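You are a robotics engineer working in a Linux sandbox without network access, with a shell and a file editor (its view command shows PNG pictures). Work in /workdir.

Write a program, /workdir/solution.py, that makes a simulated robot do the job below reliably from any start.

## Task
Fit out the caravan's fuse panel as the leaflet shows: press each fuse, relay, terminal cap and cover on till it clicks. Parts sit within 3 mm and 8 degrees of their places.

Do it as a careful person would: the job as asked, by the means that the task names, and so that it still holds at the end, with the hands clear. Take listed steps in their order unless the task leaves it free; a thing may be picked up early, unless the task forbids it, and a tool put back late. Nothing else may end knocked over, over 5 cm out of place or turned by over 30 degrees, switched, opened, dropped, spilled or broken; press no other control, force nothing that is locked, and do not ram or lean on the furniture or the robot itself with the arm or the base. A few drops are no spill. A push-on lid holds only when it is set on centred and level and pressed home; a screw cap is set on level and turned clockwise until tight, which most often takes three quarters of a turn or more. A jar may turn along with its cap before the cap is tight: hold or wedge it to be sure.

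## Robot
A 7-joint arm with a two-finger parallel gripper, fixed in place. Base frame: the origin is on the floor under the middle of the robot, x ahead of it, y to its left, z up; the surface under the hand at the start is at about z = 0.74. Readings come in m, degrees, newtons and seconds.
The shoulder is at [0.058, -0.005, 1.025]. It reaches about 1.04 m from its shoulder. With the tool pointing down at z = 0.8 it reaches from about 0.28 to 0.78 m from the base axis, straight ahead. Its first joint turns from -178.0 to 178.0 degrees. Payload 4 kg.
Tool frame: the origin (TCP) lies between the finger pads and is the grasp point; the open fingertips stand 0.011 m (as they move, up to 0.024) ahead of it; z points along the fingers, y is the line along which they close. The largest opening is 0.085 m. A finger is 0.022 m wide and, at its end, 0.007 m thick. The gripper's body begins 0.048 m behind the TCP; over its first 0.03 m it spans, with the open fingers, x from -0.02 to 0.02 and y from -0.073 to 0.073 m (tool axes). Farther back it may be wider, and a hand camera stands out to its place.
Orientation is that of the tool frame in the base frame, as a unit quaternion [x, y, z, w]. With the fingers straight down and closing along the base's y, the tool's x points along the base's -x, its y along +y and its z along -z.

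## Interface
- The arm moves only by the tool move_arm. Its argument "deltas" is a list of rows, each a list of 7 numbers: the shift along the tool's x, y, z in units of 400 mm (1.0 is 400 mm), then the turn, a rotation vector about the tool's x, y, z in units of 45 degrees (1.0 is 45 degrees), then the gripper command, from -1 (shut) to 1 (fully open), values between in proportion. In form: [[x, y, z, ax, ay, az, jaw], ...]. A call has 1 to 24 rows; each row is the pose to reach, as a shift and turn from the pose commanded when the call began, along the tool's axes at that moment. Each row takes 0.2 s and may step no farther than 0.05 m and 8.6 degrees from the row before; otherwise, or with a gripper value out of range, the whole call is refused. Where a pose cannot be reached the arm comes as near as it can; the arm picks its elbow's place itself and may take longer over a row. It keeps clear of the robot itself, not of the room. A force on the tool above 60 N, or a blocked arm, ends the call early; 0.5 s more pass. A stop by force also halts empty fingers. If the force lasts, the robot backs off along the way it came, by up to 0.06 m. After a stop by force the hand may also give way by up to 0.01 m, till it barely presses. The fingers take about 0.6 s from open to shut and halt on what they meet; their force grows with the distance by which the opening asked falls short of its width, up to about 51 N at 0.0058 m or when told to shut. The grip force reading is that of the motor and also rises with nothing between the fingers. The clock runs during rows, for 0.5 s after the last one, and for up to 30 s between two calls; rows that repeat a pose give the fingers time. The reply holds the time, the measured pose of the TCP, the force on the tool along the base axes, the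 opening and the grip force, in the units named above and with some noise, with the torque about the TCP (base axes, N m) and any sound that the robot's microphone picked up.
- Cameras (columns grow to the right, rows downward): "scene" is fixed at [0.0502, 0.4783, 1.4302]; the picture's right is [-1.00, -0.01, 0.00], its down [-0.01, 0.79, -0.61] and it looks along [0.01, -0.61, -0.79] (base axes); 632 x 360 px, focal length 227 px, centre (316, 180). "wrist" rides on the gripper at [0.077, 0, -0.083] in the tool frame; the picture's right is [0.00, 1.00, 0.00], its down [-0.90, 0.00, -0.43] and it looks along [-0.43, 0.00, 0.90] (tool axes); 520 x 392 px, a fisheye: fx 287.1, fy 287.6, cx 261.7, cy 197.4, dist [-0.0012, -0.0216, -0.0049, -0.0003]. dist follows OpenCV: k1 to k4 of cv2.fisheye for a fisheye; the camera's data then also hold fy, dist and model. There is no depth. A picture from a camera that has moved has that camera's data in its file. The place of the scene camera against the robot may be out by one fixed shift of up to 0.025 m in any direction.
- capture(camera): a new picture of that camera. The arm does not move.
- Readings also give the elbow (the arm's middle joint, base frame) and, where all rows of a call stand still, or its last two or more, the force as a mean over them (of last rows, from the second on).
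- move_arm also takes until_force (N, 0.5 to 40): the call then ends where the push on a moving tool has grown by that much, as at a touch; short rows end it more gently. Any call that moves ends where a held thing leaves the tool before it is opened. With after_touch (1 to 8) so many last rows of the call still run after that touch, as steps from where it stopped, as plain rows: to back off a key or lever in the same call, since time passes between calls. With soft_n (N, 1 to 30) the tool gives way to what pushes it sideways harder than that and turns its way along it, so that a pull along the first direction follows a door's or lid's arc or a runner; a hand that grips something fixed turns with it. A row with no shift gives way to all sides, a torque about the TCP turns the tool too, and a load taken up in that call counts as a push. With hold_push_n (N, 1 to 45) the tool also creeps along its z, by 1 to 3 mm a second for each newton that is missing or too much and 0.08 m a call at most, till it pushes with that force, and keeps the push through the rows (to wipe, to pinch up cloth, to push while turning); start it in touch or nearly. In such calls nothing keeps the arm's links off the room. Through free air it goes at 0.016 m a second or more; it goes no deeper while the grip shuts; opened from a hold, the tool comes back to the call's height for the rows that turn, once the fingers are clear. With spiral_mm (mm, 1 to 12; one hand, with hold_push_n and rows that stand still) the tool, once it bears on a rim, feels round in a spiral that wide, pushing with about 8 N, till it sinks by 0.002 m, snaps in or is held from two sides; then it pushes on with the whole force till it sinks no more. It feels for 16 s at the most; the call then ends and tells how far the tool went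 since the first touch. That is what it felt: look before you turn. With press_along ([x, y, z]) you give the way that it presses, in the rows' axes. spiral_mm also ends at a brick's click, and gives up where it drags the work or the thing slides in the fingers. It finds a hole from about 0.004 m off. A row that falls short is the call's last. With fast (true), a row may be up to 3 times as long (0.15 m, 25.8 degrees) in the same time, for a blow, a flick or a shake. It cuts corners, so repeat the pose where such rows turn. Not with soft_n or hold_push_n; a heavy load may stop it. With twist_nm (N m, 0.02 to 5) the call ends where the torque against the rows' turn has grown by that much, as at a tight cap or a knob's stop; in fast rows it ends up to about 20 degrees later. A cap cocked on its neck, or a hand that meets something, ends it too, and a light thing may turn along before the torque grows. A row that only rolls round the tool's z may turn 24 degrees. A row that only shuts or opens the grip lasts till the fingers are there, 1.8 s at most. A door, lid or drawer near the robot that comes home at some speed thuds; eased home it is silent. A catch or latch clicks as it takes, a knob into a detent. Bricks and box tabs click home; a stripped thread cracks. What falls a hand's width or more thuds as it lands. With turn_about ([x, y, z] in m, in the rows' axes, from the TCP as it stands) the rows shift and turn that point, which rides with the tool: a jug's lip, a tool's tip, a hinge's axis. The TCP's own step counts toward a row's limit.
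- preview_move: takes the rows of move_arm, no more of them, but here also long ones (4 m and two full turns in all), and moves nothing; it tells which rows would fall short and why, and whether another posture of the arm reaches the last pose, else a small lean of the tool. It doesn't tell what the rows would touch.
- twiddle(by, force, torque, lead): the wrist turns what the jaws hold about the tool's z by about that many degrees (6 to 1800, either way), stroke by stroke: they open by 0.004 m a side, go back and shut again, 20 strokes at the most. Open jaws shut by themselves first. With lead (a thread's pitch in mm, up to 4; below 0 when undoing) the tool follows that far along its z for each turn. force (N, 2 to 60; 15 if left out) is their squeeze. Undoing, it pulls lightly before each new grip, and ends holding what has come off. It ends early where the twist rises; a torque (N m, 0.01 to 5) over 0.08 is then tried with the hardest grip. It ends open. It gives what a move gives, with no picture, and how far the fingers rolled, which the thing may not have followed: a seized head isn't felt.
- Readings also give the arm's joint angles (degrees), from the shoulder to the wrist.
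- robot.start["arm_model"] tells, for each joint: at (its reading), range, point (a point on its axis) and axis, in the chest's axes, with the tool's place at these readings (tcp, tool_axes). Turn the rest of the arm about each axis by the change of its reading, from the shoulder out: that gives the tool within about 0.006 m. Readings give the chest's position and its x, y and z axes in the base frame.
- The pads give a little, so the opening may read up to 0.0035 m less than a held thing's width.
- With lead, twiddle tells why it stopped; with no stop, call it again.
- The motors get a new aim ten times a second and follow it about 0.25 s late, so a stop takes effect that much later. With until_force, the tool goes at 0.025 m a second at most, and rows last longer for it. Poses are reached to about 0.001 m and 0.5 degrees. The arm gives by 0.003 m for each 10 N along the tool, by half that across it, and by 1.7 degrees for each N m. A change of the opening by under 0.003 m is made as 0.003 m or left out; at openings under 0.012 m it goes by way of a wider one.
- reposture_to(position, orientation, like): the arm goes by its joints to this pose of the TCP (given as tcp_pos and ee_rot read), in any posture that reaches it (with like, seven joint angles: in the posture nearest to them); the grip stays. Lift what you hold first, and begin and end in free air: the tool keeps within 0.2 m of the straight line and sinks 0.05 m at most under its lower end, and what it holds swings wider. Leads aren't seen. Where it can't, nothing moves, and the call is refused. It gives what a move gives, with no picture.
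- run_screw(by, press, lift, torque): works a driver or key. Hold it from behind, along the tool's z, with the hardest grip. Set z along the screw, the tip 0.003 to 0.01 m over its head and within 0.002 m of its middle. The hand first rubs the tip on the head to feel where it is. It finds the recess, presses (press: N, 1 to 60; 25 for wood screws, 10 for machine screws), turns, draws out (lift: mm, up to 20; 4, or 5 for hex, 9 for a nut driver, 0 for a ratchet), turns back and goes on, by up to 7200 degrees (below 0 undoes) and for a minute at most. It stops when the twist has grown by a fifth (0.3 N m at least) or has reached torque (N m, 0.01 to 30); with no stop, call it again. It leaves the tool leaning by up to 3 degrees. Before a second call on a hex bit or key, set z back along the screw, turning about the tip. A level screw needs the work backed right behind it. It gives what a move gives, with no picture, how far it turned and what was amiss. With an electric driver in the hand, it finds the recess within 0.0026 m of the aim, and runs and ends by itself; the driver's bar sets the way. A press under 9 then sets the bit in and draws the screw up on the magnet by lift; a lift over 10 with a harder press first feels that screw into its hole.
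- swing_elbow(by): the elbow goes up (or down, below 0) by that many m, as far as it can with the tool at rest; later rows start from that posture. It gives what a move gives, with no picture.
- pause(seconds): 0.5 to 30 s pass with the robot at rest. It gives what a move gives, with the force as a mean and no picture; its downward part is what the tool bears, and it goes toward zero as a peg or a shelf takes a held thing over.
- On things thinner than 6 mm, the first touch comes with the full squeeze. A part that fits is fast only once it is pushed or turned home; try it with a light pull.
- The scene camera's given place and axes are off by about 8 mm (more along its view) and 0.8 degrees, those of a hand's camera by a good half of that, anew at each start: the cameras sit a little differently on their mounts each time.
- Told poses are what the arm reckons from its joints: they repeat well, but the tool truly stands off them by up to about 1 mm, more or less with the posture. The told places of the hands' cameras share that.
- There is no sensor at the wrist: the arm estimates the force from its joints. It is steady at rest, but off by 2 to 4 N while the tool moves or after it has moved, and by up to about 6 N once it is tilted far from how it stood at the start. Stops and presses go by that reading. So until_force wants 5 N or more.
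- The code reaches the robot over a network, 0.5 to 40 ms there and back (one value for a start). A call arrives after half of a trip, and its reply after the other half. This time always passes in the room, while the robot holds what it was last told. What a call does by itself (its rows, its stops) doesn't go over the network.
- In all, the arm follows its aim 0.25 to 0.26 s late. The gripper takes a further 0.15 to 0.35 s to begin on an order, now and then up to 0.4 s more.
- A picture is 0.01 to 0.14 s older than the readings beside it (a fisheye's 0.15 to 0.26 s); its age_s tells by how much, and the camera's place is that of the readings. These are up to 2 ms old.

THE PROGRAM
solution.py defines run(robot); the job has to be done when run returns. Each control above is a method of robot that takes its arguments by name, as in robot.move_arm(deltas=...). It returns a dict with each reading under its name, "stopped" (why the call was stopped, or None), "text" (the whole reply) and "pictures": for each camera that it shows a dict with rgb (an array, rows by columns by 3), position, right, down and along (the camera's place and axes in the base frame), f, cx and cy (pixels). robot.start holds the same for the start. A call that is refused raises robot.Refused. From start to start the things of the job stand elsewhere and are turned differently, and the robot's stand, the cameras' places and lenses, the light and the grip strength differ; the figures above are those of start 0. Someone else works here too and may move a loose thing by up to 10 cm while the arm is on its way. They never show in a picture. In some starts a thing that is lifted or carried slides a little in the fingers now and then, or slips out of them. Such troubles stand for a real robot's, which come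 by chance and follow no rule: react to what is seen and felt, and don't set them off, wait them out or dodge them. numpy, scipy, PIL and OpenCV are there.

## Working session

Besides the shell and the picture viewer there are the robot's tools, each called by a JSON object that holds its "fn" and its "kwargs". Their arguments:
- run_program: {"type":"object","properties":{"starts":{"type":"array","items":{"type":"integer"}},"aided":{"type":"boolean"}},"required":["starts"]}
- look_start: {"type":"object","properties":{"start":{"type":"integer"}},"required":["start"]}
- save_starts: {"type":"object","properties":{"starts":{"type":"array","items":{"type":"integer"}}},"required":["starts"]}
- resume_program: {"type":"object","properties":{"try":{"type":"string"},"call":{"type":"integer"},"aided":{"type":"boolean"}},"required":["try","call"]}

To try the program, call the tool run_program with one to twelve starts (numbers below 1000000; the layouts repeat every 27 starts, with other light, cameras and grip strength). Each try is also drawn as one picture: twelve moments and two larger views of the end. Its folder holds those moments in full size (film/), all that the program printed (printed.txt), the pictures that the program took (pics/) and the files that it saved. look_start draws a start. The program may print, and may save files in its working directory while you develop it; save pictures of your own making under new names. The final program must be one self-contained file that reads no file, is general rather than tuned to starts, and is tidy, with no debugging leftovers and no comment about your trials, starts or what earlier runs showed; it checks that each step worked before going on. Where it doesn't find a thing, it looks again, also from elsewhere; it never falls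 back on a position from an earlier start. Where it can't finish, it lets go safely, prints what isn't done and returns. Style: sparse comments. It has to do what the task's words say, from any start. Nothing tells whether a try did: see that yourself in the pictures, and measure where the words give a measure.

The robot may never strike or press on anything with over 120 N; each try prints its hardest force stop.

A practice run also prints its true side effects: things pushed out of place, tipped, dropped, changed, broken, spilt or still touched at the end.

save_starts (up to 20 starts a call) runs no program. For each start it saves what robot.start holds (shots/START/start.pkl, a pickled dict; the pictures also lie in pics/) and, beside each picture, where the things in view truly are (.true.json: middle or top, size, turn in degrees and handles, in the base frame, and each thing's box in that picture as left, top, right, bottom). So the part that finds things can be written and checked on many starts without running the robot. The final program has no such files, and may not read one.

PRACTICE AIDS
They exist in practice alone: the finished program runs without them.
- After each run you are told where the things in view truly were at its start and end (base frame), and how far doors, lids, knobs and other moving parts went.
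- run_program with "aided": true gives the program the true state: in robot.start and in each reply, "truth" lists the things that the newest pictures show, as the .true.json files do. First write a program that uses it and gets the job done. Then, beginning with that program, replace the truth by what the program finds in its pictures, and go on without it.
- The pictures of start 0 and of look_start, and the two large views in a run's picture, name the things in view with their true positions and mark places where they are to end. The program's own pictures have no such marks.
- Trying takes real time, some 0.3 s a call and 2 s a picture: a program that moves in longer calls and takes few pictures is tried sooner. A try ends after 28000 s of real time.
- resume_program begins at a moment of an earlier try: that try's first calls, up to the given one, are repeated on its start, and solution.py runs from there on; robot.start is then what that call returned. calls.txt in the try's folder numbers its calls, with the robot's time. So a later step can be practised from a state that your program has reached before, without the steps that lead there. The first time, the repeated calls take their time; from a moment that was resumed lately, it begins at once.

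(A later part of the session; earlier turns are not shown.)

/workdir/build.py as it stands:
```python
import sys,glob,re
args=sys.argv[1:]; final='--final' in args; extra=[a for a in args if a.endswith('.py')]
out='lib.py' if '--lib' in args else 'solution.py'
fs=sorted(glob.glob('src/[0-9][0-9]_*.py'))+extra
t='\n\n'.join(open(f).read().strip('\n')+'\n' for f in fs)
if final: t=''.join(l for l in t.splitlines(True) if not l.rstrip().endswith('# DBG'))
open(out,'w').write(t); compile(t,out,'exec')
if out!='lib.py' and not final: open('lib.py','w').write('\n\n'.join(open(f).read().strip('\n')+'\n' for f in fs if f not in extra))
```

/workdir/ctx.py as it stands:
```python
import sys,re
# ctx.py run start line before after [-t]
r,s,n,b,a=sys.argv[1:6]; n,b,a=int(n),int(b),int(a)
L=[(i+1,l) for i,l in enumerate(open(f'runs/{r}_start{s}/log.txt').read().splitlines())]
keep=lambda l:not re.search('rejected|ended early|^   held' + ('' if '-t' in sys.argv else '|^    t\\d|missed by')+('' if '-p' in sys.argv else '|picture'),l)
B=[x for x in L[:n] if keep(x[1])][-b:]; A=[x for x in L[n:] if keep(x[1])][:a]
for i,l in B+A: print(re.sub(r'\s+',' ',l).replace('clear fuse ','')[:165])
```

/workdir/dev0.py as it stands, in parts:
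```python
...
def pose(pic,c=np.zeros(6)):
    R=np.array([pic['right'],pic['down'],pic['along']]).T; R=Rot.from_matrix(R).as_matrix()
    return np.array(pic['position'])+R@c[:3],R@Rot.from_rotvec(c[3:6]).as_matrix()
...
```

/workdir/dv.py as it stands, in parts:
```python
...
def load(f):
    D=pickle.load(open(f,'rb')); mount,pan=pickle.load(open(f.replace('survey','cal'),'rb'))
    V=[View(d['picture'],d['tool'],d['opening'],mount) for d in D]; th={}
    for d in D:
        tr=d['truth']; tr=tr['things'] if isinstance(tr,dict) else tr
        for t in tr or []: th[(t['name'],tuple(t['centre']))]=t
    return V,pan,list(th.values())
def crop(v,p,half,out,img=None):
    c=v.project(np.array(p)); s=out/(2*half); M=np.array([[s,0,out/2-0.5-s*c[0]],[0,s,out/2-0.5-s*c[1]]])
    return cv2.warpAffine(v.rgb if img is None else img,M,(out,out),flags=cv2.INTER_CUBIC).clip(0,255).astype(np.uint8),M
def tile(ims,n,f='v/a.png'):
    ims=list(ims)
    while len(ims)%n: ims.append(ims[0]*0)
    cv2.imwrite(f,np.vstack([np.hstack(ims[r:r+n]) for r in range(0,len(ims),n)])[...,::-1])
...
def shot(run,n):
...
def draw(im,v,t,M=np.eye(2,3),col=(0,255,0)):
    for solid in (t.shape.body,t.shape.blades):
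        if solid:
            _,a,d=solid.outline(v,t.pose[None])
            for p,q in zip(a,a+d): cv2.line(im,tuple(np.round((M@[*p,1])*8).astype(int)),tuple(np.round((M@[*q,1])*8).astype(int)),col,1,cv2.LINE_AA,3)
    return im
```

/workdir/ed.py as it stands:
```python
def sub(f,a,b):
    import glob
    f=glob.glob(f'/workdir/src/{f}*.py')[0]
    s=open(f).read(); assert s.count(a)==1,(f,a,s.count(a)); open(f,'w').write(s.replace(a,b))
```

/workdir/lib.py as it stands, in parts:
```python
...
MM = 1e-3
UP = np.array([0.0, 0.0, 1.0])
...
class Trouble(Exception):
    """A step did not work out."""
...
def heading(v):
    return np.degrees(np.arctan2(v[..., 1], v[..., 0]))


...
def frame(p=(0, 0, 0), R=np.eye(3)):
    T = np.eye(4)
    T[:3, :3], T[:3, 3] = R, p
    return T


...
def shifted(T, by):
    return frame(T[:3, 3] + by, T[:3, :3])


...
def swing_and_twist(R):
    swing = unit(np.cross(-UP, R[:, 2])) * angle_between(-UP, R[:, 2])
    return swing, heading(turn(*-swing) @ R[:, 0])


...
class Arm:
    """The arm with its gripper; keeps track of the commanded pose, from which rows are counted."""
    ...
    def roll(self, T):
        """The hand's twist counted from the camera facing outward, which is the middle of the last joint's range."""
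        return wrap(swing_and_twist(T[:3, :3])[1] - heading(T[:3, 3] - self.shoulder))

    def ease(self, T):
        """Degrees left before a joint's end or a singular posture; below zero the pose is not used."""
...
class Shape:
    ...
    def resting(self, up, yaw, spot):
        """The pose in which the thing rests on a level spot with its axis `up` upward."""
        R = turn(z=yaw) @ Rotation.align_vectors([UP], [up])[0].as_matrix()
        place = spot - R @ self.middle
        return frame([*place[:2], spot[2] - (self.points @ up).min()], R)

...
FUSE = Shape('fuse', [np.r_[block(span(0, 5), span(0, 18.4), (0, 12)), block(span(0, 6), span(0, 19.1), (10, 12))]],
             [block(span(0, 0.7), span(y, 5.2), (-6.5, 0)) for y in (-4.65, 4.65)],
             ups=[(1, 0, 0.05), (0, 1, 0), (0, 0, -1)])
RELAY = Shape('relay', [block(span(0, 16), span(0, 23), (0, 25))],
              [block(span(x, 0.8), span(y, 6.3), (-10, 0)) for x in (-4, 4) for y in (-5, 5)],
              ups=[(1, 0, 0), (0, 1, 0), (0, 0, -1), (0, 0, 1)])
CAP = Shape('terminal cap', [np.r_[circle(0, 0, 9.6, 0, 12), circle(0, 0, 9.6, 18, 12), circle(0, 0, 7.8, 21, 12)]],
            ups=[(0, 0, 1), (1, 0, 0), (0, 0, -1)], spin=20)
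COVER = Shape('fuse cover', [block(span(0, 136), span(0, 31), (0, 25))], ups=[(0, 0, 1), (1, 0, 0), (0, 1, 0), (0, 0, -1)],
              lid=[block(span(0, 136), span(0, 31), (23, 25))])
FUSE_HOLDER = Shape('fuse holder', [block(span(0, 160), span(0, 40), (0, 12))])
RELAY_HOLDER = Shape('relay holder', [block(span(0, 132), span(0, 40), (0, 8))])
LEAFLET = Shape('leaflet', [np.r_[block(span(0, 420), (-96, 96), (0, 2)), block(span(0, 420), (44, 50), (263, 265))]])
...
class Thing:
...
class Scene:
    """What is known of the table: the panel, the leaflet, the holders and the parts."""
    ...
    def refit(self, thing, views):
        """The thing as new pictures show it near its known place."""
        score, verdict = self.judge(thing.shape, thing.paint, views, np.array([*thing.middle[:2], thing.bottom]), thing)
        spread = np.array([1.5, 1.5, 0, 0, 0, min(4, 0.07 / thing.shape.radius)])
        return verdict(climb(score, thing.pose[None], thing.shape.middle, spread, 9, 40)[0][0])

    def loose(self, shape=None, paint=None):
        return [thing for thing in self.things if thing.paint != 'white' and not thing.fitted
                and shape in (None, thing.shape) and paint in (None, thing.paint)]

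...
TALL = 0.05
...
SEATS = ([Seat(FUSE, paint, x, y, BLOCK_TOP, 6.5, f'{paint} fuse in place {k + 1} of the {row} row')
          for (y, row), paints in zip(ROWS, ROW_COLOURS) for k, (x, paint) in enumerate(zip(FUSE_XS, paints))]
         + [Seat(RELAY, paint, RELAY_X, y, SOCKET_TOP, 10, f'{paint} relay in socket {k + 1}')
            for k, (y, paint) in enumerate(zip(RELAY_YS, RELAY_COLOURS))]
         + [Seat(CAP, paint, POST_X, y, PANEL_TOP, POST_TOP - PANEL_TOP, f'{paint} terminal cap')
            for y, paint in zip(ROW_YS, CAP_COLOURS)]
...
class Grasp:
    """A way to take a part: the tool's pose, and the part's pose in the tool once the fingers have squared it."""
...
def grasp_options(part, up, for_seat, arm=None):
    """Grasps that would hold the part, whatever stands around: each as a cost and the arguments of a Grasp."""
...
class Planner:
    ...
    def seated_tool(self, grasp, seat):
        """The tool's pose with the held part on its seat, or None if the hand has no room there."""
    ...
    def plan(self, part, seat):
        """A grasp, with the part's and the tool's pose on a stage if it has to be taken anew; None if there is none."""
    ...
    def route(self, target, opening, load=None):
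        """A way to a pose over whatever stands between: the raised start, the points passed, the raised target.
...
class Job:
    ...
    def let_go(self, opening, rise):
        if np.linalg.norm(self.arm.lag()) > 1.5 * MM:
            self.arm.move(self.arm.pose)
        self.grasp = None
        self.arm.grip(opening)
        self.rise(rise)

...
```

```bash
cd /workdir && python3 - <<'E'
from ed import sub
sub('70',"""        widest = grasp.width + 2.5 * MM if stage is None else grasp.opening - MM
        if not grasp.least_width < width < widest or self.arm.reply['grip_force'] < 8:
            self.let_go(grasp.opening, 0.03)
            raise Trouble('the fingers did not close on it squarely')
""","""        empty = self.arm.reply['grip_force'] < 8
        if empty or not grasp.least_width < width < (grasp.width + 2.5 * MM if stage is None else grasp.opening - MM):
            if empty:
                self.scene.things.remove(part)
            self.let_go(grasp.opening, 0.03)
            raise Trouble('the fingers did not close on it squarely')
""")
E
cat > mkres.py <<'E'
# mkres.py RUN SHOT FIRST_SEAT [LAST_SEAT] : writes xr.py, which restores the scene of that picture instead of get_bearings
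import sys,pickle,glob,base64,numpy as np
run,n,k=sys.argv[1],int(sys.argv[2]),int(sys.argv[3]); k1=int(sys.argv[4])+1 if len(sys.argv)>4 else 17
pic,tool,op,mount,sc=pickle.load(open(glob.glob(f'runs/{run}*')[0]+f'/p{n:03d}.pkl','rb'))
data=(mount.tolist(),sc[0].tolist(),sc[1].tolist(),sc[2].tolist(),[(a,b,c.tolist(),d) for a,b,c,d in sc[3]])
open('xr.py','w').write(f'''
DATA = {data!r}
def restored(self):
    SH = {{s.name: s for s in (FUSE, RELAY, CAP, COVER, FUSE_HOLDER, RELAY_HOLDER, LEAFLET)}}
    self.mount = np.array(DATA[0]); S = self.scene = Scene.__new__(Scene)
    S.panel, S.gains, S.edge = np.array(DATA[1]), np.array(DATA[2], np.float32), np.array(DATA[3], np.float32); S.table = S.panel[2, 3]
    S.things = [Thing(SH[a], b, np.array(c)) for a, b, c, d in DATA[4] if not d]
    for seat in ALL_SEATS[:{k}]:
        S.things.append(Thing(seat.shape, seat.paint, S.panel @ frame(seat.place))); S.things[-1].fitted = True
    self.planner = Planner(self.arm, S)
Job.get_bearings = restored
ALL_SEATS = list(SEATS); SEATS[:] = SEATS[{k}:{k1}]
''')
E
python3 mkres.py 019_start17 123 16; python3 build.py xr.py --lib; cat > t5.py <<'E'
from dv import *
import lib
class R: start=pickle.load(open(sorted(glob.glob('shots/*/start.pkl'))[0],'rb'))
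def desc(arm,T):
    sw,tw=swing_and_twist(T[:3,:3]); u=T[2,:3]
    return f'r{np.hypot(*T[:2,3]):.2f} az{heading(T[:3,3]):.0f} z{T[2,3]:.4f} roll{arm.roll(T):.0f} lean{np.degrees(np.arctan2(u[0],-u[2])):.0f} rise{np.degrees(np.arcsin(u[1])):.0f} ease{arm.ease(T):.0f}'
v,S=shot('019_start17',125); arm=Arm(R); seat=ALL_SEATS[16]
c=S.loose(COVER)[0]; spot=c.middle*[1,1,0]+S.table*UP
for up in COVER.ups[[2,3,0]]:
  for yaw in (175,-5,100,40):
    P=Planner(arm,S); c.pose=COVER.resting(up,yaw,spot); print(up,yaw)
    for k in range(5):
        t0=time.time(); pl=P.plan(c,seat)
        if pl is None: print('   none',time.time()-t0); break
        g,st,put=pl; arm.aim=g.tool; arm.opening=g.width
        tgt=shifted(put if st is not None else P.seated_tool(g,seat),0.02*UP); S.things.remove(c)
        try: rt=P.route(tgt,g.width,g.load); h=f'h{rt[0][2,3]:.2f} {rt[2][2,3]:.2f} via{len(rt[1])}'
        except Trouble: h='NO ROUTE'
        S.things.append(c)
        print('   ',f'ax{g.axis} c{g.cost:.1f}',desc(arm,g.tool),'->',None if st is None else st[2,:3].round(1),desc(arm,tgt),h,f'{time.time()-t0:.1f}s')
        if st is None: break
        c.pose=st
E
python3 t5.py
```

```text
    t0.0 [0.5409, 0.0541, 0.9962] F[0.0, 0.0, 0.0] w0.0851 g0.1 q[-24, 36, -54, 81, 29, 78, 150]  
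[0. 1. 0.] 175
    ax2 c7.1 r0.88 az36 z0.7727 roll134 lean-25 rise10 ease18 -> [1. 0. 0.] r0.55 az41 z0.8351 roll-92 lean65 rise0 ease20 h0.86 0.86 via1 1.3s
    ax2 c4.8 r0.55 az41 z0.8222 roll-92 lean48 rise0 ease34 -> [1. 0. 0.] r0.55 az41 z0.8422 roll-92 lean48 rise0 ease33 h0.87 0.87 via0 20.0s
    ax2 c4.8 r0.55 az41 z0.8222 roll-92 lean48 rise0 ease34 -> [1. 0. 0.] r0.55 az41 z0.8422 roll-92 lean48 rise0 ease33 h0.87 0.87 via0 19.5s
    ax2 c4.8 r0.55 az41 z0.8222 roll-92 lean48 rise0 ease34 -> [1. 0. 0.] r0.55 az41 z0.8422 roll-92 lean48 rise0 ease33 h0.87 0.87 via0 18.7s
    ax2 c4.8 r0.55 az41 z0.8222 roll-92 lean48 rise0 ease34 -> [1. 0. 0.] r0.55 az41 z0.8422 roll-92 lean48 rise0 ease33 h0.87 0.87 via0 19.5s
[0. 1. 0.] -5
    ax2 c7.1 r0.88 az36 z0.7727 roll134 lean-25 rise10 ease18 -> [1. 0. 0.] r0.55 az41 z0.8351 roll-92 lean65 rise-0 ease20 h0.86 0.86 via1 1.3s
    ax1 c8.0 r0.58 az40 z0.8300 roll0 lean-25 rise0 ease15 -> [0. 0. 1.] r0.49 az37 z0.7975 roll-106 lean65 rise-0 ease17 h0.87 0.86 via0 5.2s
    ax1 c0.4 r0.48 az34 z0.7726 roll-103 lean0 rise0 ease22 -> None r0.60 az31 z0.8209 roll-124 lean0 rise0 ease38 h0.83 0.83 via0 0.3s
[0. 1. 0.] 100
    ax2 c8.3 r0.87 az36 z0.7751 roll-113 lean-25 rise-20 ease28 -> [1. 0. 0.] r0.55 az42 z0.8381 roll-92 lean65 rise-0 ease19 h0.86 0.86 via1 1.4s
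    ax1 c8.0 r0.58 az40 z0.8300 roll-0 lean-25 rise0 ease15 -> [0. 0. 1.] r0.49 az37 z0.7975 roll-106 lean65 rise-0 ease17 h0.87 0.86 via0 5.3s
    ax1 c0.4 r0.48 az34 z0.7726 roll-103 lean0 rise0 ease22 -> None r0.60 az31 z0.8209 roll-124 lean0 rise0 ease38 h0.83 0.83 via0 0.3s
[0. 1. 0.] 40
    ax2 c3.8 r0.88 az36 z0.7694 roll2 lean24 rise0 ease18 -> [0. 1. 0.] r0.50 az40 z0.7894 roll-91 lean24 rise0 ease38 h0.85 0.85 via1 0.4s
    ax2 c4.5 r0.51 az38 z0.7694 roll-89 lean-25 rise0 ease36 -> [1. 0. 0.] r0.55 az41 z0.8351 roll-92 lean65 rise0 ease20 h0.85 0.86 via0 1.7s
    ax2 c4.8 r0.55 az41 z0.8222 roll-92 lean48 rise0 ease34 -> [1. 0. 0.] r0.55 az41 z0.8422 roll-92 lean48 rise0 ease33 h0.87 0.87 via0 19.3s
    ax2 c4.8 r0.55 az41 z0.8222 roll-92 lean48 rise0 ease34 -> [1. 0. 0.] r0.55 az41 z0.8422 roll-92 lean48 rise0 ease33 h0.87 0.87 via0 15.7s
    ax2 c4.8 r0.55 az41 z0.8222 roll-92 lean48 rise0 ease34 -> [1. 0. 0.] r0.55 az41 z0.8422 roll-92 lean48 rise0 ease33 h0.87 0.87 via0 13.0s
[ 0.  0. -1.] 175
    ax1 c4.7 r0.87 az36 z0.7729 roll134 lean-25 rise10 ease20 -> [1. 0. 0.] r0.56 az37 z0.8380 roll92 lean65 rise-0 ease19 h0.86 0.86 via1 0.2s
    ax1 c2.0 r0.55 az41 z0.8149 roll-92 lean65 rise0 ease21 -> [0. 0. 1.] r0.51 az35 z0.7879 roll63 lean-25 rise0 ease48 h0.85 0.85 via0 0.2s
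    ax1 c0.5 r0.51 az34 z0.7726 roll-116 lean0 rise0 ease25 -> None r0.60 az31 z0.8209 roll-124 lean0 rise0 ease38 h0.83 0.83 via0 0.3s
[ 0.  0. -1.] -5
    ax1 c4.7 r0.87 az36 z0.7729 roll134 lean-25 rise10 ease20 -> [1. 0. 0.] r0.56 az37 z0.8380 roll92 lean65 rise0 ease19 h0.86 0.86 via1 0.2s
    ax1 c2.0 r0.55 az41 z0.8149 roll-92 lean65 rise0 ease21 -> [0. 0. 1.] r0.51 az35 z0.7879 roll63 lean-25 rise0 ease48 h0.85 0.85 via0 0.2s
    ax1 c0.5 r0.51 az34 z0.7726 roll-116 lean0 rise0 ease25 -> None r0.60 az31 z0.8209 roll-124 lean0 rise0 ease38 h0.83 0.83 via0 0.3s
[ 0.  0. -1.] 100
    ax1 c6.9 r0.87 az36 z0.7728 roll-114 lean-25 rise-20 ease28 -> [1. 0. 0.] r0.56 az37 z0.8350 roll93 lean65 rise0 ease19 h0.86 0.85 via1 0.4s
    ax1 c2.0 r0.55 az41 z0.8149 roll-92 lean65 rise0 ease21 -> [0. 0. 1.] r0.51 az35 z0.7879 roll63 lean-25 rise0 ease48 h0.85 0.85 via0 0.4s
    ax1 c0.5 r0.51 az34 z0.7726 roll-116 lean0 rise0 ease25 -> None r0.60 az31 z0.8209 roll-124 lean0 rise0 ease38 h0.83 0.83 via0 0.4s
[ 0.  0. -1.] 40
    ax1 c1.4 r0.88 az36 z0.7690 roll2 lean24 rise0 ease18 -> [ 0.  0. -1.] r0.51 az35 z0.7890 roll-117 lean24 rise-0 ease30 h0.85 0.85 via1 0.3s
    ax1 c2.2 r0.51 az34 z0.7690 roll-115 lean-25 rise0 ease22 -> [1. 0. 0.] r0.56 az38 z0.8350 roll92 lean65 rise0 ease20 h0.87 0.87 via0 0.4s
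    ax1 c2.0 r0.55 az41 z0.8149 roll-92 lean65 rise0 ease21 -> [0. 0. 1.] r0.51 az35 z0.7879 roll63 lean-25 rise0 ease48 h0.85 0.85 via0 0.2s
    ax1 c0.5 r0.51 az34 z0.7726 roll-116 lean0 rise0 ease25 -> None r0.60 az31 z0.8209 roll-124 lean0 rise0 ease38 h0.83 0.83 via0 0.3s
[0. 0. 1.] 175
    ax1 c1.6 r0.87 az37 z0.7715 roll-44 lean36 rise0 ease16 -> [0. 0. 1.] r0.51 az36 z0.7915 roll-118 lean36 rise0 ease26 h0.87 0.87 via1 0.3s
    ax1 c0.5 r0.51 az34 z0.7726 roll-116 lean0 rise0 ease25 -> None r0.60 az31 z0.8209 roll-124 lean0 rise0 ease38 h0.83 0.83 via0 0.3s
[0. 0. 1.] -5
    ax1 c1.6 r0.87 az37 z0.7715 roll-44 lean36 rise0 ease16 -> [0. 0. 1.] r0.50 az33 z0.7915 roll66 lean36 rise0 ease18 h0.87 0.87 via1 0.3s
    ax1 c0.5 r0.51 az34 z0.7726 roll-116 lean0 rise0 ease25 -> None r0.60 az31 z0.8209 roll-124 lean0 rise0 ease38 h0.83 0.83 via0 0.3s
[0. 0. 1.] 100
    ax1 c4.6 r0.88 az36 z0.7722 roll-116 lean-12 rise-20 ease16 -> [0. 0. 1.] r0.51 az34 z0.7935 roll-115 lean-12 rise-0 ease22 h0.85 0.85 via1 0.4s
    ax1 c0.5 r0.51 az34 z0.7726 roll-116 lean0 rise0 ease25 -> None r0.60 az31 z0.8209 roll-124 lean0 rise0 ease38 h0.83 0.83 via0 0.3s
[0. 0. 1.] 40
    ax1 c1.5 r0.87 az36 z0.7750 roll2 lean24 rise0 ease19 -> None r0.61 az31 z0.8233 roll-124 lean24 rise0 ease28 h0.89 0.89 via1 0.1s
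```

```bash
cd /workdir && python3 - <<'E'
from ed import sub
sub('60',"""            options = (Grasp(*arguments) for _, arguments in grasp_options(model, UP, True)[:40])
            second = next((grasp for grasp in options if self.seated_tool(grasp, seat) is not None), None)
""","""            second = self.next_grasp(model, seat)
""")
sub('60',"""    def staging(self""","""    def next_grasp(self, model, seat):
        \"\"\"The grasp that is to follow on a stage: one for the seat, or for a tall part one that lays it down.\"\"\"
        options = [Grasp(*arguments) for _, arguments in grasp_options(model, UP, model.height < TALL)[:40]]
        if model.height > TALL:
            return min(options, key=lambda grasp: grasp.tool[2, 2], default=None)
        return next((grasp for grasp in options if self.seated_tool(grasp, seat) is not None), None)

    def staging(self""")
sub('60',"enumerate((-90, -103, -78, -116))","enumerate((-90, -103, -78, -116, 0))")
E
python3 build.py xr.py --lib; python3 t5.py | head -36
```

```text
    t0.0 [0.5409, 0.0541, 0.9962] F[0.0, 0.0, 0.0] w0.0851 g0.1 q[-24, 36, -54, 81, 29, 78, 150]  
[0. 1. 0.] 175
    ax2 c7.1 r0.88 az36 z0.7727 roll134 lean-25 rise10 ease18 -> [1. 0. 0.] r0.56 az38 z0.8351 roll92 lean65 rise0 ease20 h0.86 0.86 via1 0.5s
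    ax1 c8.0 r0.58 az40 z0.8300 roll0 lean-25 rise0 ease15 -> [0. 0. 1.] r0.49 az37 z0.7975 roll-106 lean65 rise-0 ease17 h0.87 0.86 via0 4.1s
    ax1 c0.4 r0.48 az34 z0.7726 roll-103 lean0 rise0 ease22 -> None r0.60 az31 z0.8209 roll-124 lean0 rise0 ease38 h0.83 0.83 via0 0.2s
[0. 1. 0.] -5
    ax2 c7.1 r0.88 az36 z0.7727 roll134 lean-25 rise10 ease18 -> [1. 0. 0.] r0.55 az41 z0.8351 roll-92 lean65 rise-0 ease20 h0.86 0.86 via1 0.4s
    ax1 c8.0 r0.58 az40 z0.8300 roll0 lean-25 rise0 ease15 -> [0. 0. 1.] r0.49 az37 z0.7975 roll-106 lean65 rise-0 ease17 h0.87 0.86 via0 4.0s
    ax1 c0.4 r0.48 az34 z0.7726 roll-103 lean0 rise0 ease22 -> None r0.60 az31 z0.8209 roll-124 lean0 rise0 ease38 h0.83 0.83 via0 0.2s
[0. 1. 0.] 100
    ax2 c8.3 r0.87 az36 z0.7751 roll-113 lean-25 rise-20 ease28 -> [1. 0. 0.] r0.55 az42 z0.8381 roll-92 lean65 rise-0 ease20 h0.86 0.86 via1 0.5s
    ax1 c8.0 r0.58 az40 z0.8300 roll0 lean-25 rise0 ease15 -> [0. 0. 1.] r0.49 az37 z0.7975 roll-106 lean65 rise-0 ease17 h0.87 0.86 via0 4.1s
    ax1 c0.4 r0.48 az34 z0.7726 roll-103 lean0 rise0 ease22 -> None r0.60 az31 z0.8209 roll-124 lean0 rise0 ease38 h0.83 0.83 via0 0.2s
[0. 1. 0.] 40
    ax2 c3.8 r0.88 az36 z0.7694 roll2 lean24 rise0 ease18 -> [0. 1. 0.] r0.50 az40 z0.7894 roll-91 lean24 rise0 ease38 h0.85 0.85 via1 0.3s
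    ax2 c4.5 r0.51 az38 z0.7694 roll-89 lean-25 rise0 ease36 -> [1. 0. 0.] r0.56 az38 z0.8351 roll92 lean65 rise0 ease20 h0.85 0.86 via0 0.5s
    ax1 c8.0 r0.58 az40 z0.8300 roll0 lean-25 rise0 ease15 -> [0. 0. 1.] r0.49 az37 z0.7975 roll-106 lean65 rise-0 ease17 h0.87 0.86 via0 4.1s
    ax1 c0.4 r0.48 az34 z0.7726 roll-103 lean0 rise0 ease22 -> None r0.60 az31 z0.8209 roll-124 lean0 rise0 ease38 h0.83 0.83 via0 0.2s
[ 0.  0. -1.] 175
    ax1 c4.7 r0.87 az36 z0.7729 roll134 lean-25 rise10 ease20 -> [1. 0. 0.] r0.55 az42 z0.8380 roll-92 lean65 rise-0 ease19 h0.86 0.86 via1 0.3s
    ax1 c2.6 r0.56 az38 z0.8149 roll92 lean65 rise0 ease21 -> [0. 0. 1.] r0.51 az35 z0.7879 roll63 lean-25 rise0 ease48 h0.85 0.85 via0 0.7s
    ax1 c0.5 r0.51 az34 z0.7726 roll-116 lean0 rise0 ease25 -> None r0.60 az31 z0.8209 roll-124 lean0 rise0 ease38 h0.83 0.83 via0 0.3s
[ 0.  0. -1.] -5
    ax1 c4.7 r0.87 az36 z0.7729 roll134 lean-25 rise10 ease20 -> [1. 0. 0.] r0.55 az42 z0.8380 roll-92 lean65 rise0 ease19 h0.86 0.86 via1 0.3s
    ax1 c2.6 r0.56 az38 z0.8149 roll92 lean65 rise0 ease21 -> [0. 0. 1.] r0.51 az35 z0.7879 roll63 lean-25 rise0 ease48 h0.85 0.85 via0 0.7s
    ax1 c0.5 r0.51 az34 z0.7726 roll-116 lean0 rise0 ease25 -> None r0.60 az31 z0.8209 roll-124 lean0 rise0 ease38 h0.83 0.83 via0 0.3s
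[ 0.  0. -1.] 100
    ax1 c6.9 r0.87 az36 z0.7728 roll-114 lean-25 rise-20 ease28 -> [1. 0. 0.] r0.55 az42 z0.8350 roll-92 lean65 rise0 ease20 h0.86 0.85 via1 0.3s
    ax1 c2.6 r0.56 az38 z0.8149 roll92 lean65 rise0 ease21 -> [0. 0. 1.] r0.51 az35 z0.7879 roll63 lean-25 rise0 ease48 h0.85 0.85 via0 0.7s
    ax1 c0.5 r0.51 az34 z0.7726 roll-116 lean0 rise0 ease25 -> None r0.60 az31 z0.8209 roll-124 lean0 rise0 ease38 h0.83 0.83 via0 0.3s
[ 0.  0. -1.] 40
    ax1 c1.4 r0.88 az36 z0.7690 roll2 lean24 rise0 ease18 -> [ 0.  0. -1.] r0.51 az35 z0.7890 roll-117 lean24 rise-0 ease30 h0.85 0.85 via1 0.4s
    ax1 c2.2 r0.51 az34 z0.7690 roll-115 lean-25 rise0 ease22 -> [1. 0. 0.] r0.55 az41 z0.8350 roll-92 lean65 rise0 ease20 h0.85 0.85 via0 0.4s
    ax1 c2.6 r0.56 az38 z0.8149 roll92 lean65 rise0 ease21 -> [0. 0. 1.] r0.51 az35 z0.7879 roll63 lean-25 rise0 ease48 h0.85 0.85 via0 0.7s
    ax1 c0.5 r0.51 az34 z0.7726 roll-116 lean0 rise0 ease25 -> None r0.60 az31 z0.8209 roll-124 lean0 rise0 ease38 h0.83 0.83 via0 0.3s
[0. 0. 1.] 175
```

{"fn": "resume_program", "kwargs": {"try": "019_start17", "call": 829}}

```text
start 17: the program crashed; ended at 1005 s after 0 calls; force stops 0; side effects: none; picture: runs/020_start17/film.png
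truly, at the start (base frame, m): red fuse middle [0.693, 0.204, 0.743], turned -49.0 degrees; orange fuse middle [0.699, 0.367, 0.743], turned 60.0 degrees; blue fuse middle [0.407, 0.664, 0.743], turned 2.0 degrees; red fuse middle [0.425, 0.416, 0.743], turned -71.0 degrees; yellow fuse middle [0.316, -0.088, 0.743], turned -113.0 degrees; blue fuse middle [0.429, -0.04, 0.743], turned -53.0 degrees; green fuse middle [0.357, 0.307, 0.743], turned 75.0 degrees; orange fuse middle [0.404, 0.259, 0.743], turned 115.0 degrees; yellow fuse middle [0.542, 0.665, 0.743], turned -160.0 degrees; red fuse middle [0.63, 0.06, 0.743], turned -86.0 degrees; black relay middle [0.587, -0.158, 0.748], turned -77.0 degrees; purple relay middle [0.713, -0.111, 0.748], turned 150.0 degrees; black relay middle [0.662, -0.254, 0.748], turned 158.0 degrees; red terminal cap middle [0.472, 0.071, 0.751], turned 88.0 degrees; black terminal cap middle [0.672, 0.152, 0.751], turned -34.0 degrees; fuse cover middle [0.595, 0.546, 0.752], turned -81.0 degrees
truly, at the end (base frame, m): red fuse middle [0.58, 0.28, 0.78], turned -90.0 degrees; orange fuse middle [0.58, 0.332, 0.778], turned -90.0 degrees; blue fuse middle [0.52, 0.358, 0.78], turned -90.0 degrees; red fuse middle [0.58, 0.358, 0.778], turned -90.0 degrees; yellow fuse middle [0.52, 0.28, 0.778], turned -90.0 degrees; blue fuse middle [0.58, 0.306, 0.779], turned -90.0 degrees; green fuse middle [0.52, 0.332, 0.779], turned -90.0 degrees; orange fuse middle [0.52, 0.306, 0.779], turned -90.0 degrees; yellow fuse middle [0.58, 0.254, 0.778], turned -90.0 degrees; red fuse middle [0.52, 0.254, 0.78], turned -90.0 degrees; black relay middle [0.594, 0.198, 0.787], turned -90.0 degrees; purple relay middle [0.549, 0.198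, 0.787], turned -90.0 degrees; black relay middle [0.506, 0.198, 0.786], turned 90.0 degrees; red terminal cap middle [0.58, 0.142, 0.779], turned 45.0 degrees; black terminal cap middle [0.52, 0.142, 0.779], turned -76.0 degrees; fuse cover middle [0.58, 0.306, 0.781], turned -90.0 degrees
Traceback (most recent call last):
  File "solution.py", line 1568, in run
    left = Job(robot).run()
  File "solution.py", line 1555, in run
    self.get_bearings()
    ~~~~~~~~~~~~~~~~~^^
  File "solution.py", line 1286, in get_bearings
    panel, view = self.find_panel()
                  ~~~~~~~~~~~~~~~^^
  File "solution.py", line 1261, in find_panel
    first = View(self.robot.start['pictures']['wrist'], self.arm.pose, self.arm.opening, self.mount)
                 ~~~~~~~~~~~~~~~~~~~~~~~~~~~~^^^^^^^^^
KeyError: 'wrist'
```

```bash
cd /workdir && cat build.py; python3 build.py xr.py; tail -4 solution.py | cut -c1-100
```

```text
import sys,glob,re
args=sys.argv[1:]; final='--final' in args; extra=[a for a in args if a.endswith('.py')]
out='lib.py' if '--lib' in args else 'solution.py'
fs=sorted(glob.glob('src/[0-9][0-9]_*.py'))+extra
t='\n\n'.join(open(f).read().strip('\n')+'\n' for f in fs)
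if final: t=''.join(l for l in t.splitlines(True) if not l.rstrip().endswith('# DBG'))
open(out,'w').write(t); compile(t,out,'exec')
if out!='lib.py' and not final: open('lib.py','w').write('\n\n'.join(open(f).read().strip('\n')+'\n' for f in fs if f not in extra))
        S.things.append(Thing(seat.shape, seat.paint, S.panel @ frame(seat.place))); S.things[-1].fi
    self.planner = Planner(self.arm, S)
Job.get_bearings = restored
ALL_SEATS = list(SEATS); SEATS[:] = SEATS[16:17]
```

{"fn": "resume_program", "kwargs": {"try": "019_start17", "call": 829}}

```text
start 17: the program ran to its end; ended at 1409 s after 288 calls; force stops 0; side effects: none; picture: runs/021_start17/film.png
truly, at the start (base frame, m): red fuse middle [0.693, 0.204, 0.743], turned -49.0 degrees; orange fuse middle [0.699, 0.367, 0.743], turned 60.0 degrees; blue fuse middle [0.407, 0.664, 0.743], turned 2.0 degrees; red fuse middle [0.425, 0.416, 0.743], turned -71.0 degrees; yellow fuse middle [0.316, -0.088, 0.743], turned -113.0 degrees; blue fuse middle [0.429, -0.04, 0.743], turned -53.0 degrees; green fuse middle [0.357, 0.307, 0.743], turned 75.0 degrees; orange fuse middle [0.404, 0.259, 0.743], turned 115.0 degrees; yellow fuse middle [0.542, 0.665, 0.743], turned -160.0 degrees; red fuse middle [0.63, 0.06, 0.743], turned -86.0 degrees; black relay middle [0.587, -0.158, 0.748], turned -77.0 degrees; purple relay middle [0.713, -0.111, 0.748], turned 150.0 degrees; black relay middle [0.662, -0.254, 0.748], turned 158.0 degrees; red terminal cap middle [0.472, 0.071, 0.751], turned 88.0 degrees; black terminal cap middle [0.672, 0.152, 0.751], turned -34.0 degrees; fuse cover middle [0.595, 0.546, 0.752], turned -81.0 degrees
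truly, at the end (base frame, m): red fuse middle [0.58, 0.28, 0.78], turned -90.0 degrees; orange fuse middle [0.58, 0.332, 0.778], turned -90.0 degrees; blue fuse middle [0.52, 0.358, 0.779], turned -90.0 degrees; red fuse middle [0.58, 0.358, 0.778], turned -90.0 degrees; yellow fuse middle [0.52, 0.28, 0.778], turned -90.0 degrees; blue fuse middle [0.58, 0.306, 0.779], turned -90.0 degrees; green fuse middle [0.52, 0.332, 0.779], turned -90.0 degrees; orange fuse middle [0.52, 0.306, 0.779], turned -90.0 degrees; yellow fuse middle [0.58, 0.254, 0.778], turned -90.0 degrees; red fuse middle [0.52, 0.254, 0.779], turned -90.0 degrees; black relay middle [0.594, 0.198, 0.787], turned -90.0 degrees; purple relay middle [0.549, 0.198, 0.787], turned -90.0 degrees; black relay middle [0.506, 0.198, 0.786], turned 90.0 degrees; red terminal cap middle [0.58, 0.142, 0.779], turned 45.0 degrees; black terminal cap middle [0.52, 0.142, 0.779], turned -76.0 degrees; fuse cover middle [0.58, 0.306, 0.781], turned -90.0 degrees
cover of the front row: it does not sit in the fingers as planned
cover of the front row: it does not sit in the fingers as planned
cover of the front row: it does not sit in the fingers as planned
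cover of the front row: it does not sit in the fingers as planned
cover of the front row: it does not sit in the fingers as planned
cover of the front row: it does not sit in the fingers as planned
cover of the front row: it does not sit in the fingers as planned
cover of the front row: it does not sit in the fingers as planned
cover of the front row: it does not sit in the fingers as planned
cover of the front row: it does not sit in the fingers as planned
cover of the front row: it does not sit in the fingers as planned
cover of the front row: it does not sit in the fingers as planned
Not done: cover of the front row
```

```bash
cd /workdir && python3 ctx.py 021 17 1 1 150 -p | cut -c1-150 | head -48; cat > e15.py <<'E'
from dv import *
ims=[]
for n in map(int,sys.argv[2:]):
    v,S=shot(sys.argv[1],n); im=v.rgb.clip(0,255).astype(np.uint8).copy()
    for t in S.loose(): draw(im,v,t)
    cv2.putText(im,str(n),(5,20),0,0.7,(255,255,0),2); ims.append(im)
tile(ims,3)
E
python3 e15.py 021_start17 3 4 6 7 8 9 10 11 12
```

```text
SEAT cover of the front row 1004
 picture 1
 picture 2
 seen cover at [0.7158 0.5146 0.7555] yaw -4.5 up [0. 1. 0.] q 0.90 n 25354
 picture 3
 refit cover at [0.7199 0.5143 0.7555] yaw -4.6 up [0. 1. 0.] q 0.95 n 8254 moved [ 4.1338 -0.257 0. ]
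 grasp fuse cover to stage cost 7.1 axis 2 lean 27 roll 135 [0.7084 0.5121 0.7727] 0.035 False
 height at grasp -0.6082
 set down at height -0.4313
 picture 4
 picture 5
 picture 6
 refit cover at [0.428 0.3541 0.808 ] yaw -131.5 up [1. 0. 0.] q nan n 0 moved [-0.5311 1.6147 0. ]
 grasp fuse cover to stage cost 8.0 axis 1 lean 25 roll 0 [0.4466 0.3698 0.83 ] 0.041 False
 height at grasp -1.224
 set down at height -0.9673
 picture 7
 picture 8
 seen cover at [0.3988 0.2723 0.7525] yaw 116.4 up [0. 0. 1.] q 0.75 n 27870
 picture 9
 refit cover at [0.3991 0.2726 0.7525] yaw 116.4 up [0. 0. 1.] q 0.87 n 8923 moved [0.282 0.3382 0. ]
 grasp fuse cover direct cost 0.4 axis 1 lean 0 roll -102 [0.3988 0.2723 0.7726] 0.041 False
 height at grasp 0.01538
 picture 10
 touched 13 over the mouth [-0.1 -0.1 20.2]
 TROUBLE cover of the front row it does not sit in the fingers as planned
 set down at height -0.6
 picture 11
 picture 12
 seen cover at [0.4194 0.2879 0.7525] yaw 102.9 up [0. 0. 1.] q 0.75 n 28069
 picture 13
 refit cover at [0.4193 0.2885 0.7525] yaw 103.1 up [0. 0. 1.] q 0.86 n 8833 moved [-0.1057 0.6538 0. ]
 grasp fuse cover direct cost 0.5 axis 1 lean 0 roll -116 [0.4194 0.2879 0.7726] 0.041 False
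 height at grasp 0.1154
 picture 14
 touched 13.2 over the mouth [ 0.1 0.2 20.4]
 TROUBLE cover of the front row it does not sit in the fingers as planned
 set down at height -0.3
 picture 15
 picture 16
 seen cover at [0.4191 0.2878 0.7525] yaw 102.9 up [0. 0. 1.] q 0.76 n 28099
 picture 17
 refit cover at [0.4191 0.2887 0.7525] yaw 103.0 up [0. 0. 1.] q 0.86 n 8854 moved [0.0206 0.8716 0. ]
 grasp fuse cover direct cost 0.5 axis 1 lean 0 roll -116 [0.4191 0.2878 0.7726] 0.041 False
 height at grasp 0.2154
 picture 18
 touched 12.8 over the mouth [ 0.2 -0.5 20. ]
 TROUBLE cover of the front row it does not sit in the fingers as planned
```

View /workdir/v/a.png

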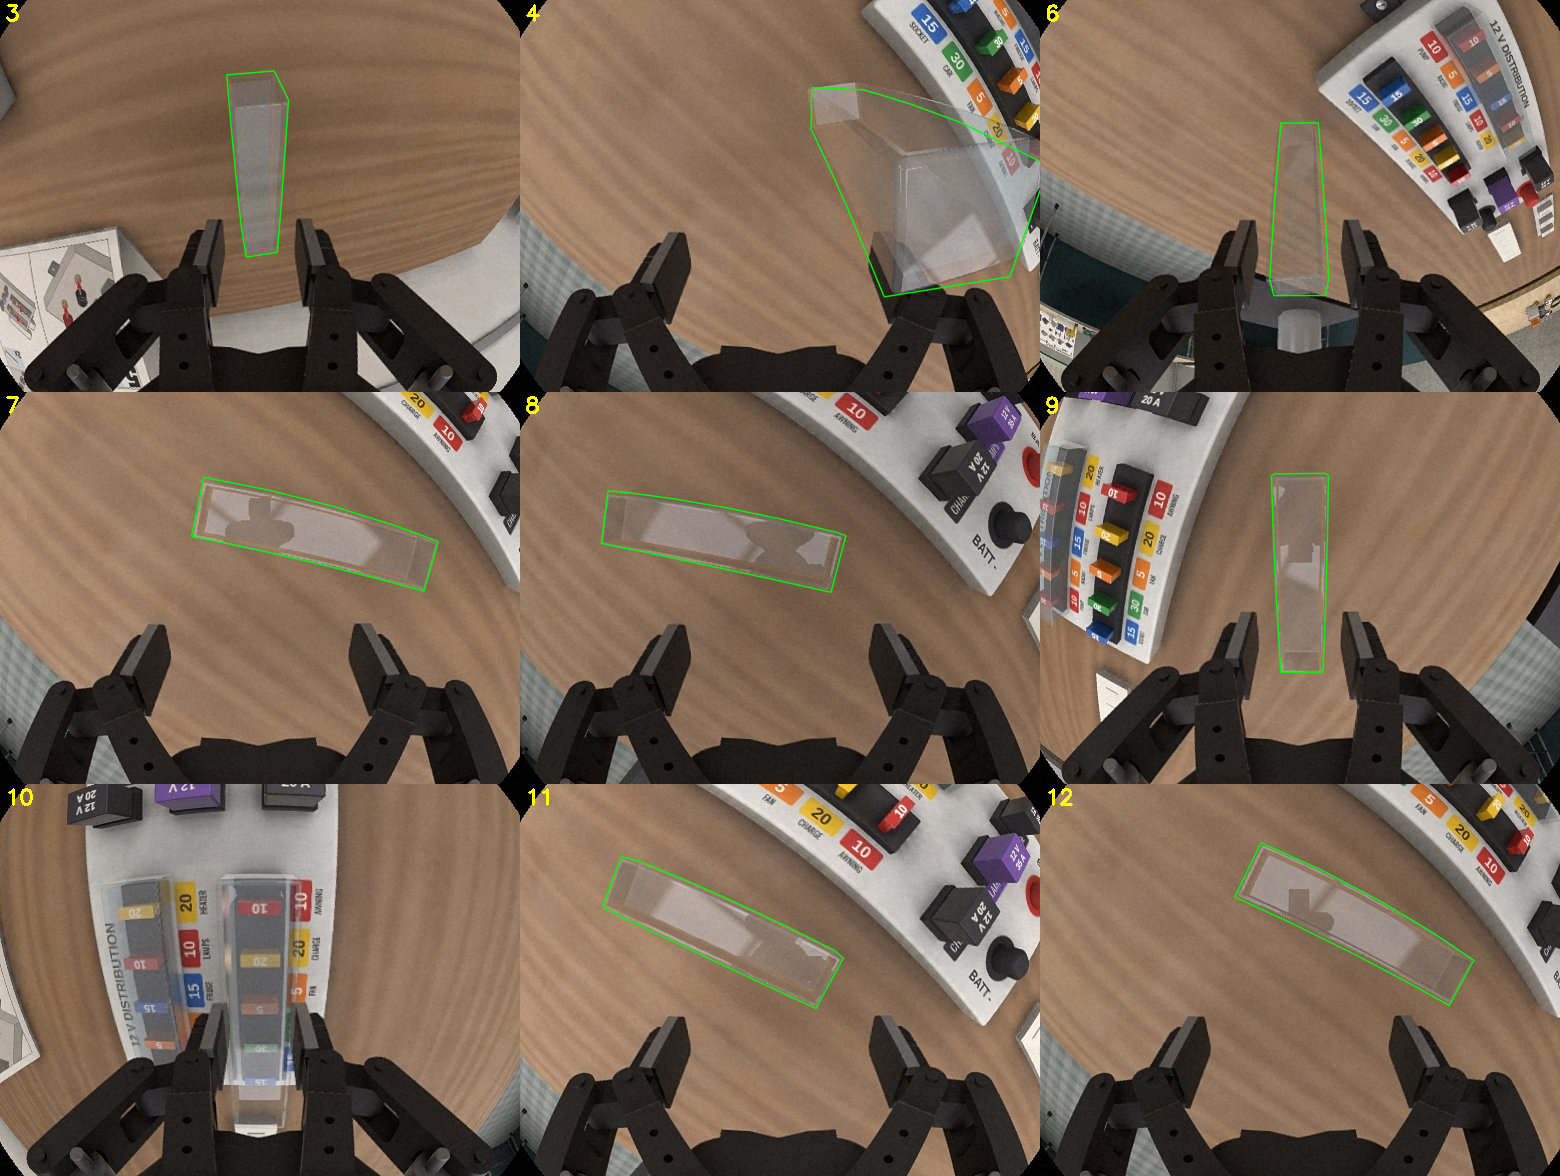

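```bash
cd /workdir && cat > e19.py <<'E'
from dv import *
ims=[]
def test(r,a,b,show=False):
    V=[shot(r,a)[0],shot(r,b)[0]]; S=shot(r,b+1)[1]; t=S.loose(COVER); t=min(t,key=lambda t:np.linalg.norm(t.middle-V[0].eye)); out=[]
    for up in COVER.ups[[0,2,3]]:
        t.pose=COVER.resting(up,heading(t.pose[:3,0]),t.middle*[1,1,0]+S.table*UP); n=S.refit(t,V); t.pose=n.pose; n=S.refit(t,V); out.append(f'{n.score:.0f} q{n.quality:.2f}')
    print(r,a,out)
    if show:
        for v in V:
            im,M=crop(v,t.middle,140,520,((v.rgb-60)*2)); ims.append(im)
            im,M=crop(v,t.middle,140,520,np.dstack([v.paints['clear'],v.paints['table']*0.4,v.paints['clear']])*255*v.clear[...,None]); ims.append(draw(im,v,n,M))
test('021_start17',7,8,1); test('021_start17',11,12); test('021_start17',15,16)
test('019_start17',106,107,1); test('019_start17',123,124); test('019_start17',126,127); test('019_start16',93,94); test('019_start15',111,112); test('019_start20',102,103)
tile(ims[::2][:3]+ims[1::2][:3],3)
E
python3 e19.py
```

```text
021_start17 7 ['21075 q0.75', '19569 q0.80', '21364 q0.87']
021_start17 11 ['21068 q0.75', '18525 q0.73', '21221 q0.85']
021_start17 15 ['21207 q0.76', '18467 q0.73', '21263 q0.84']
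019_start17 106 ['26488 q0.97', '23849 q0.94', '25110 q0.95']
019_start17 123 ['20455 q0.77', '22769 q0.90', '19514 q0.74']
019_start17 126 ['18288 q0.74', '20014 q0.85', '17590 q0.71']
019_start16 93 ['29721 q0.84', '26730 q0.83', '28814 q0.88']
019_start15 111 ['23645 q0.98', '21938 q0.91', '22004 q0.92']
019_start20 102 ['28961 q0.95', '28508 q0.94', '25008 q0.74']
```

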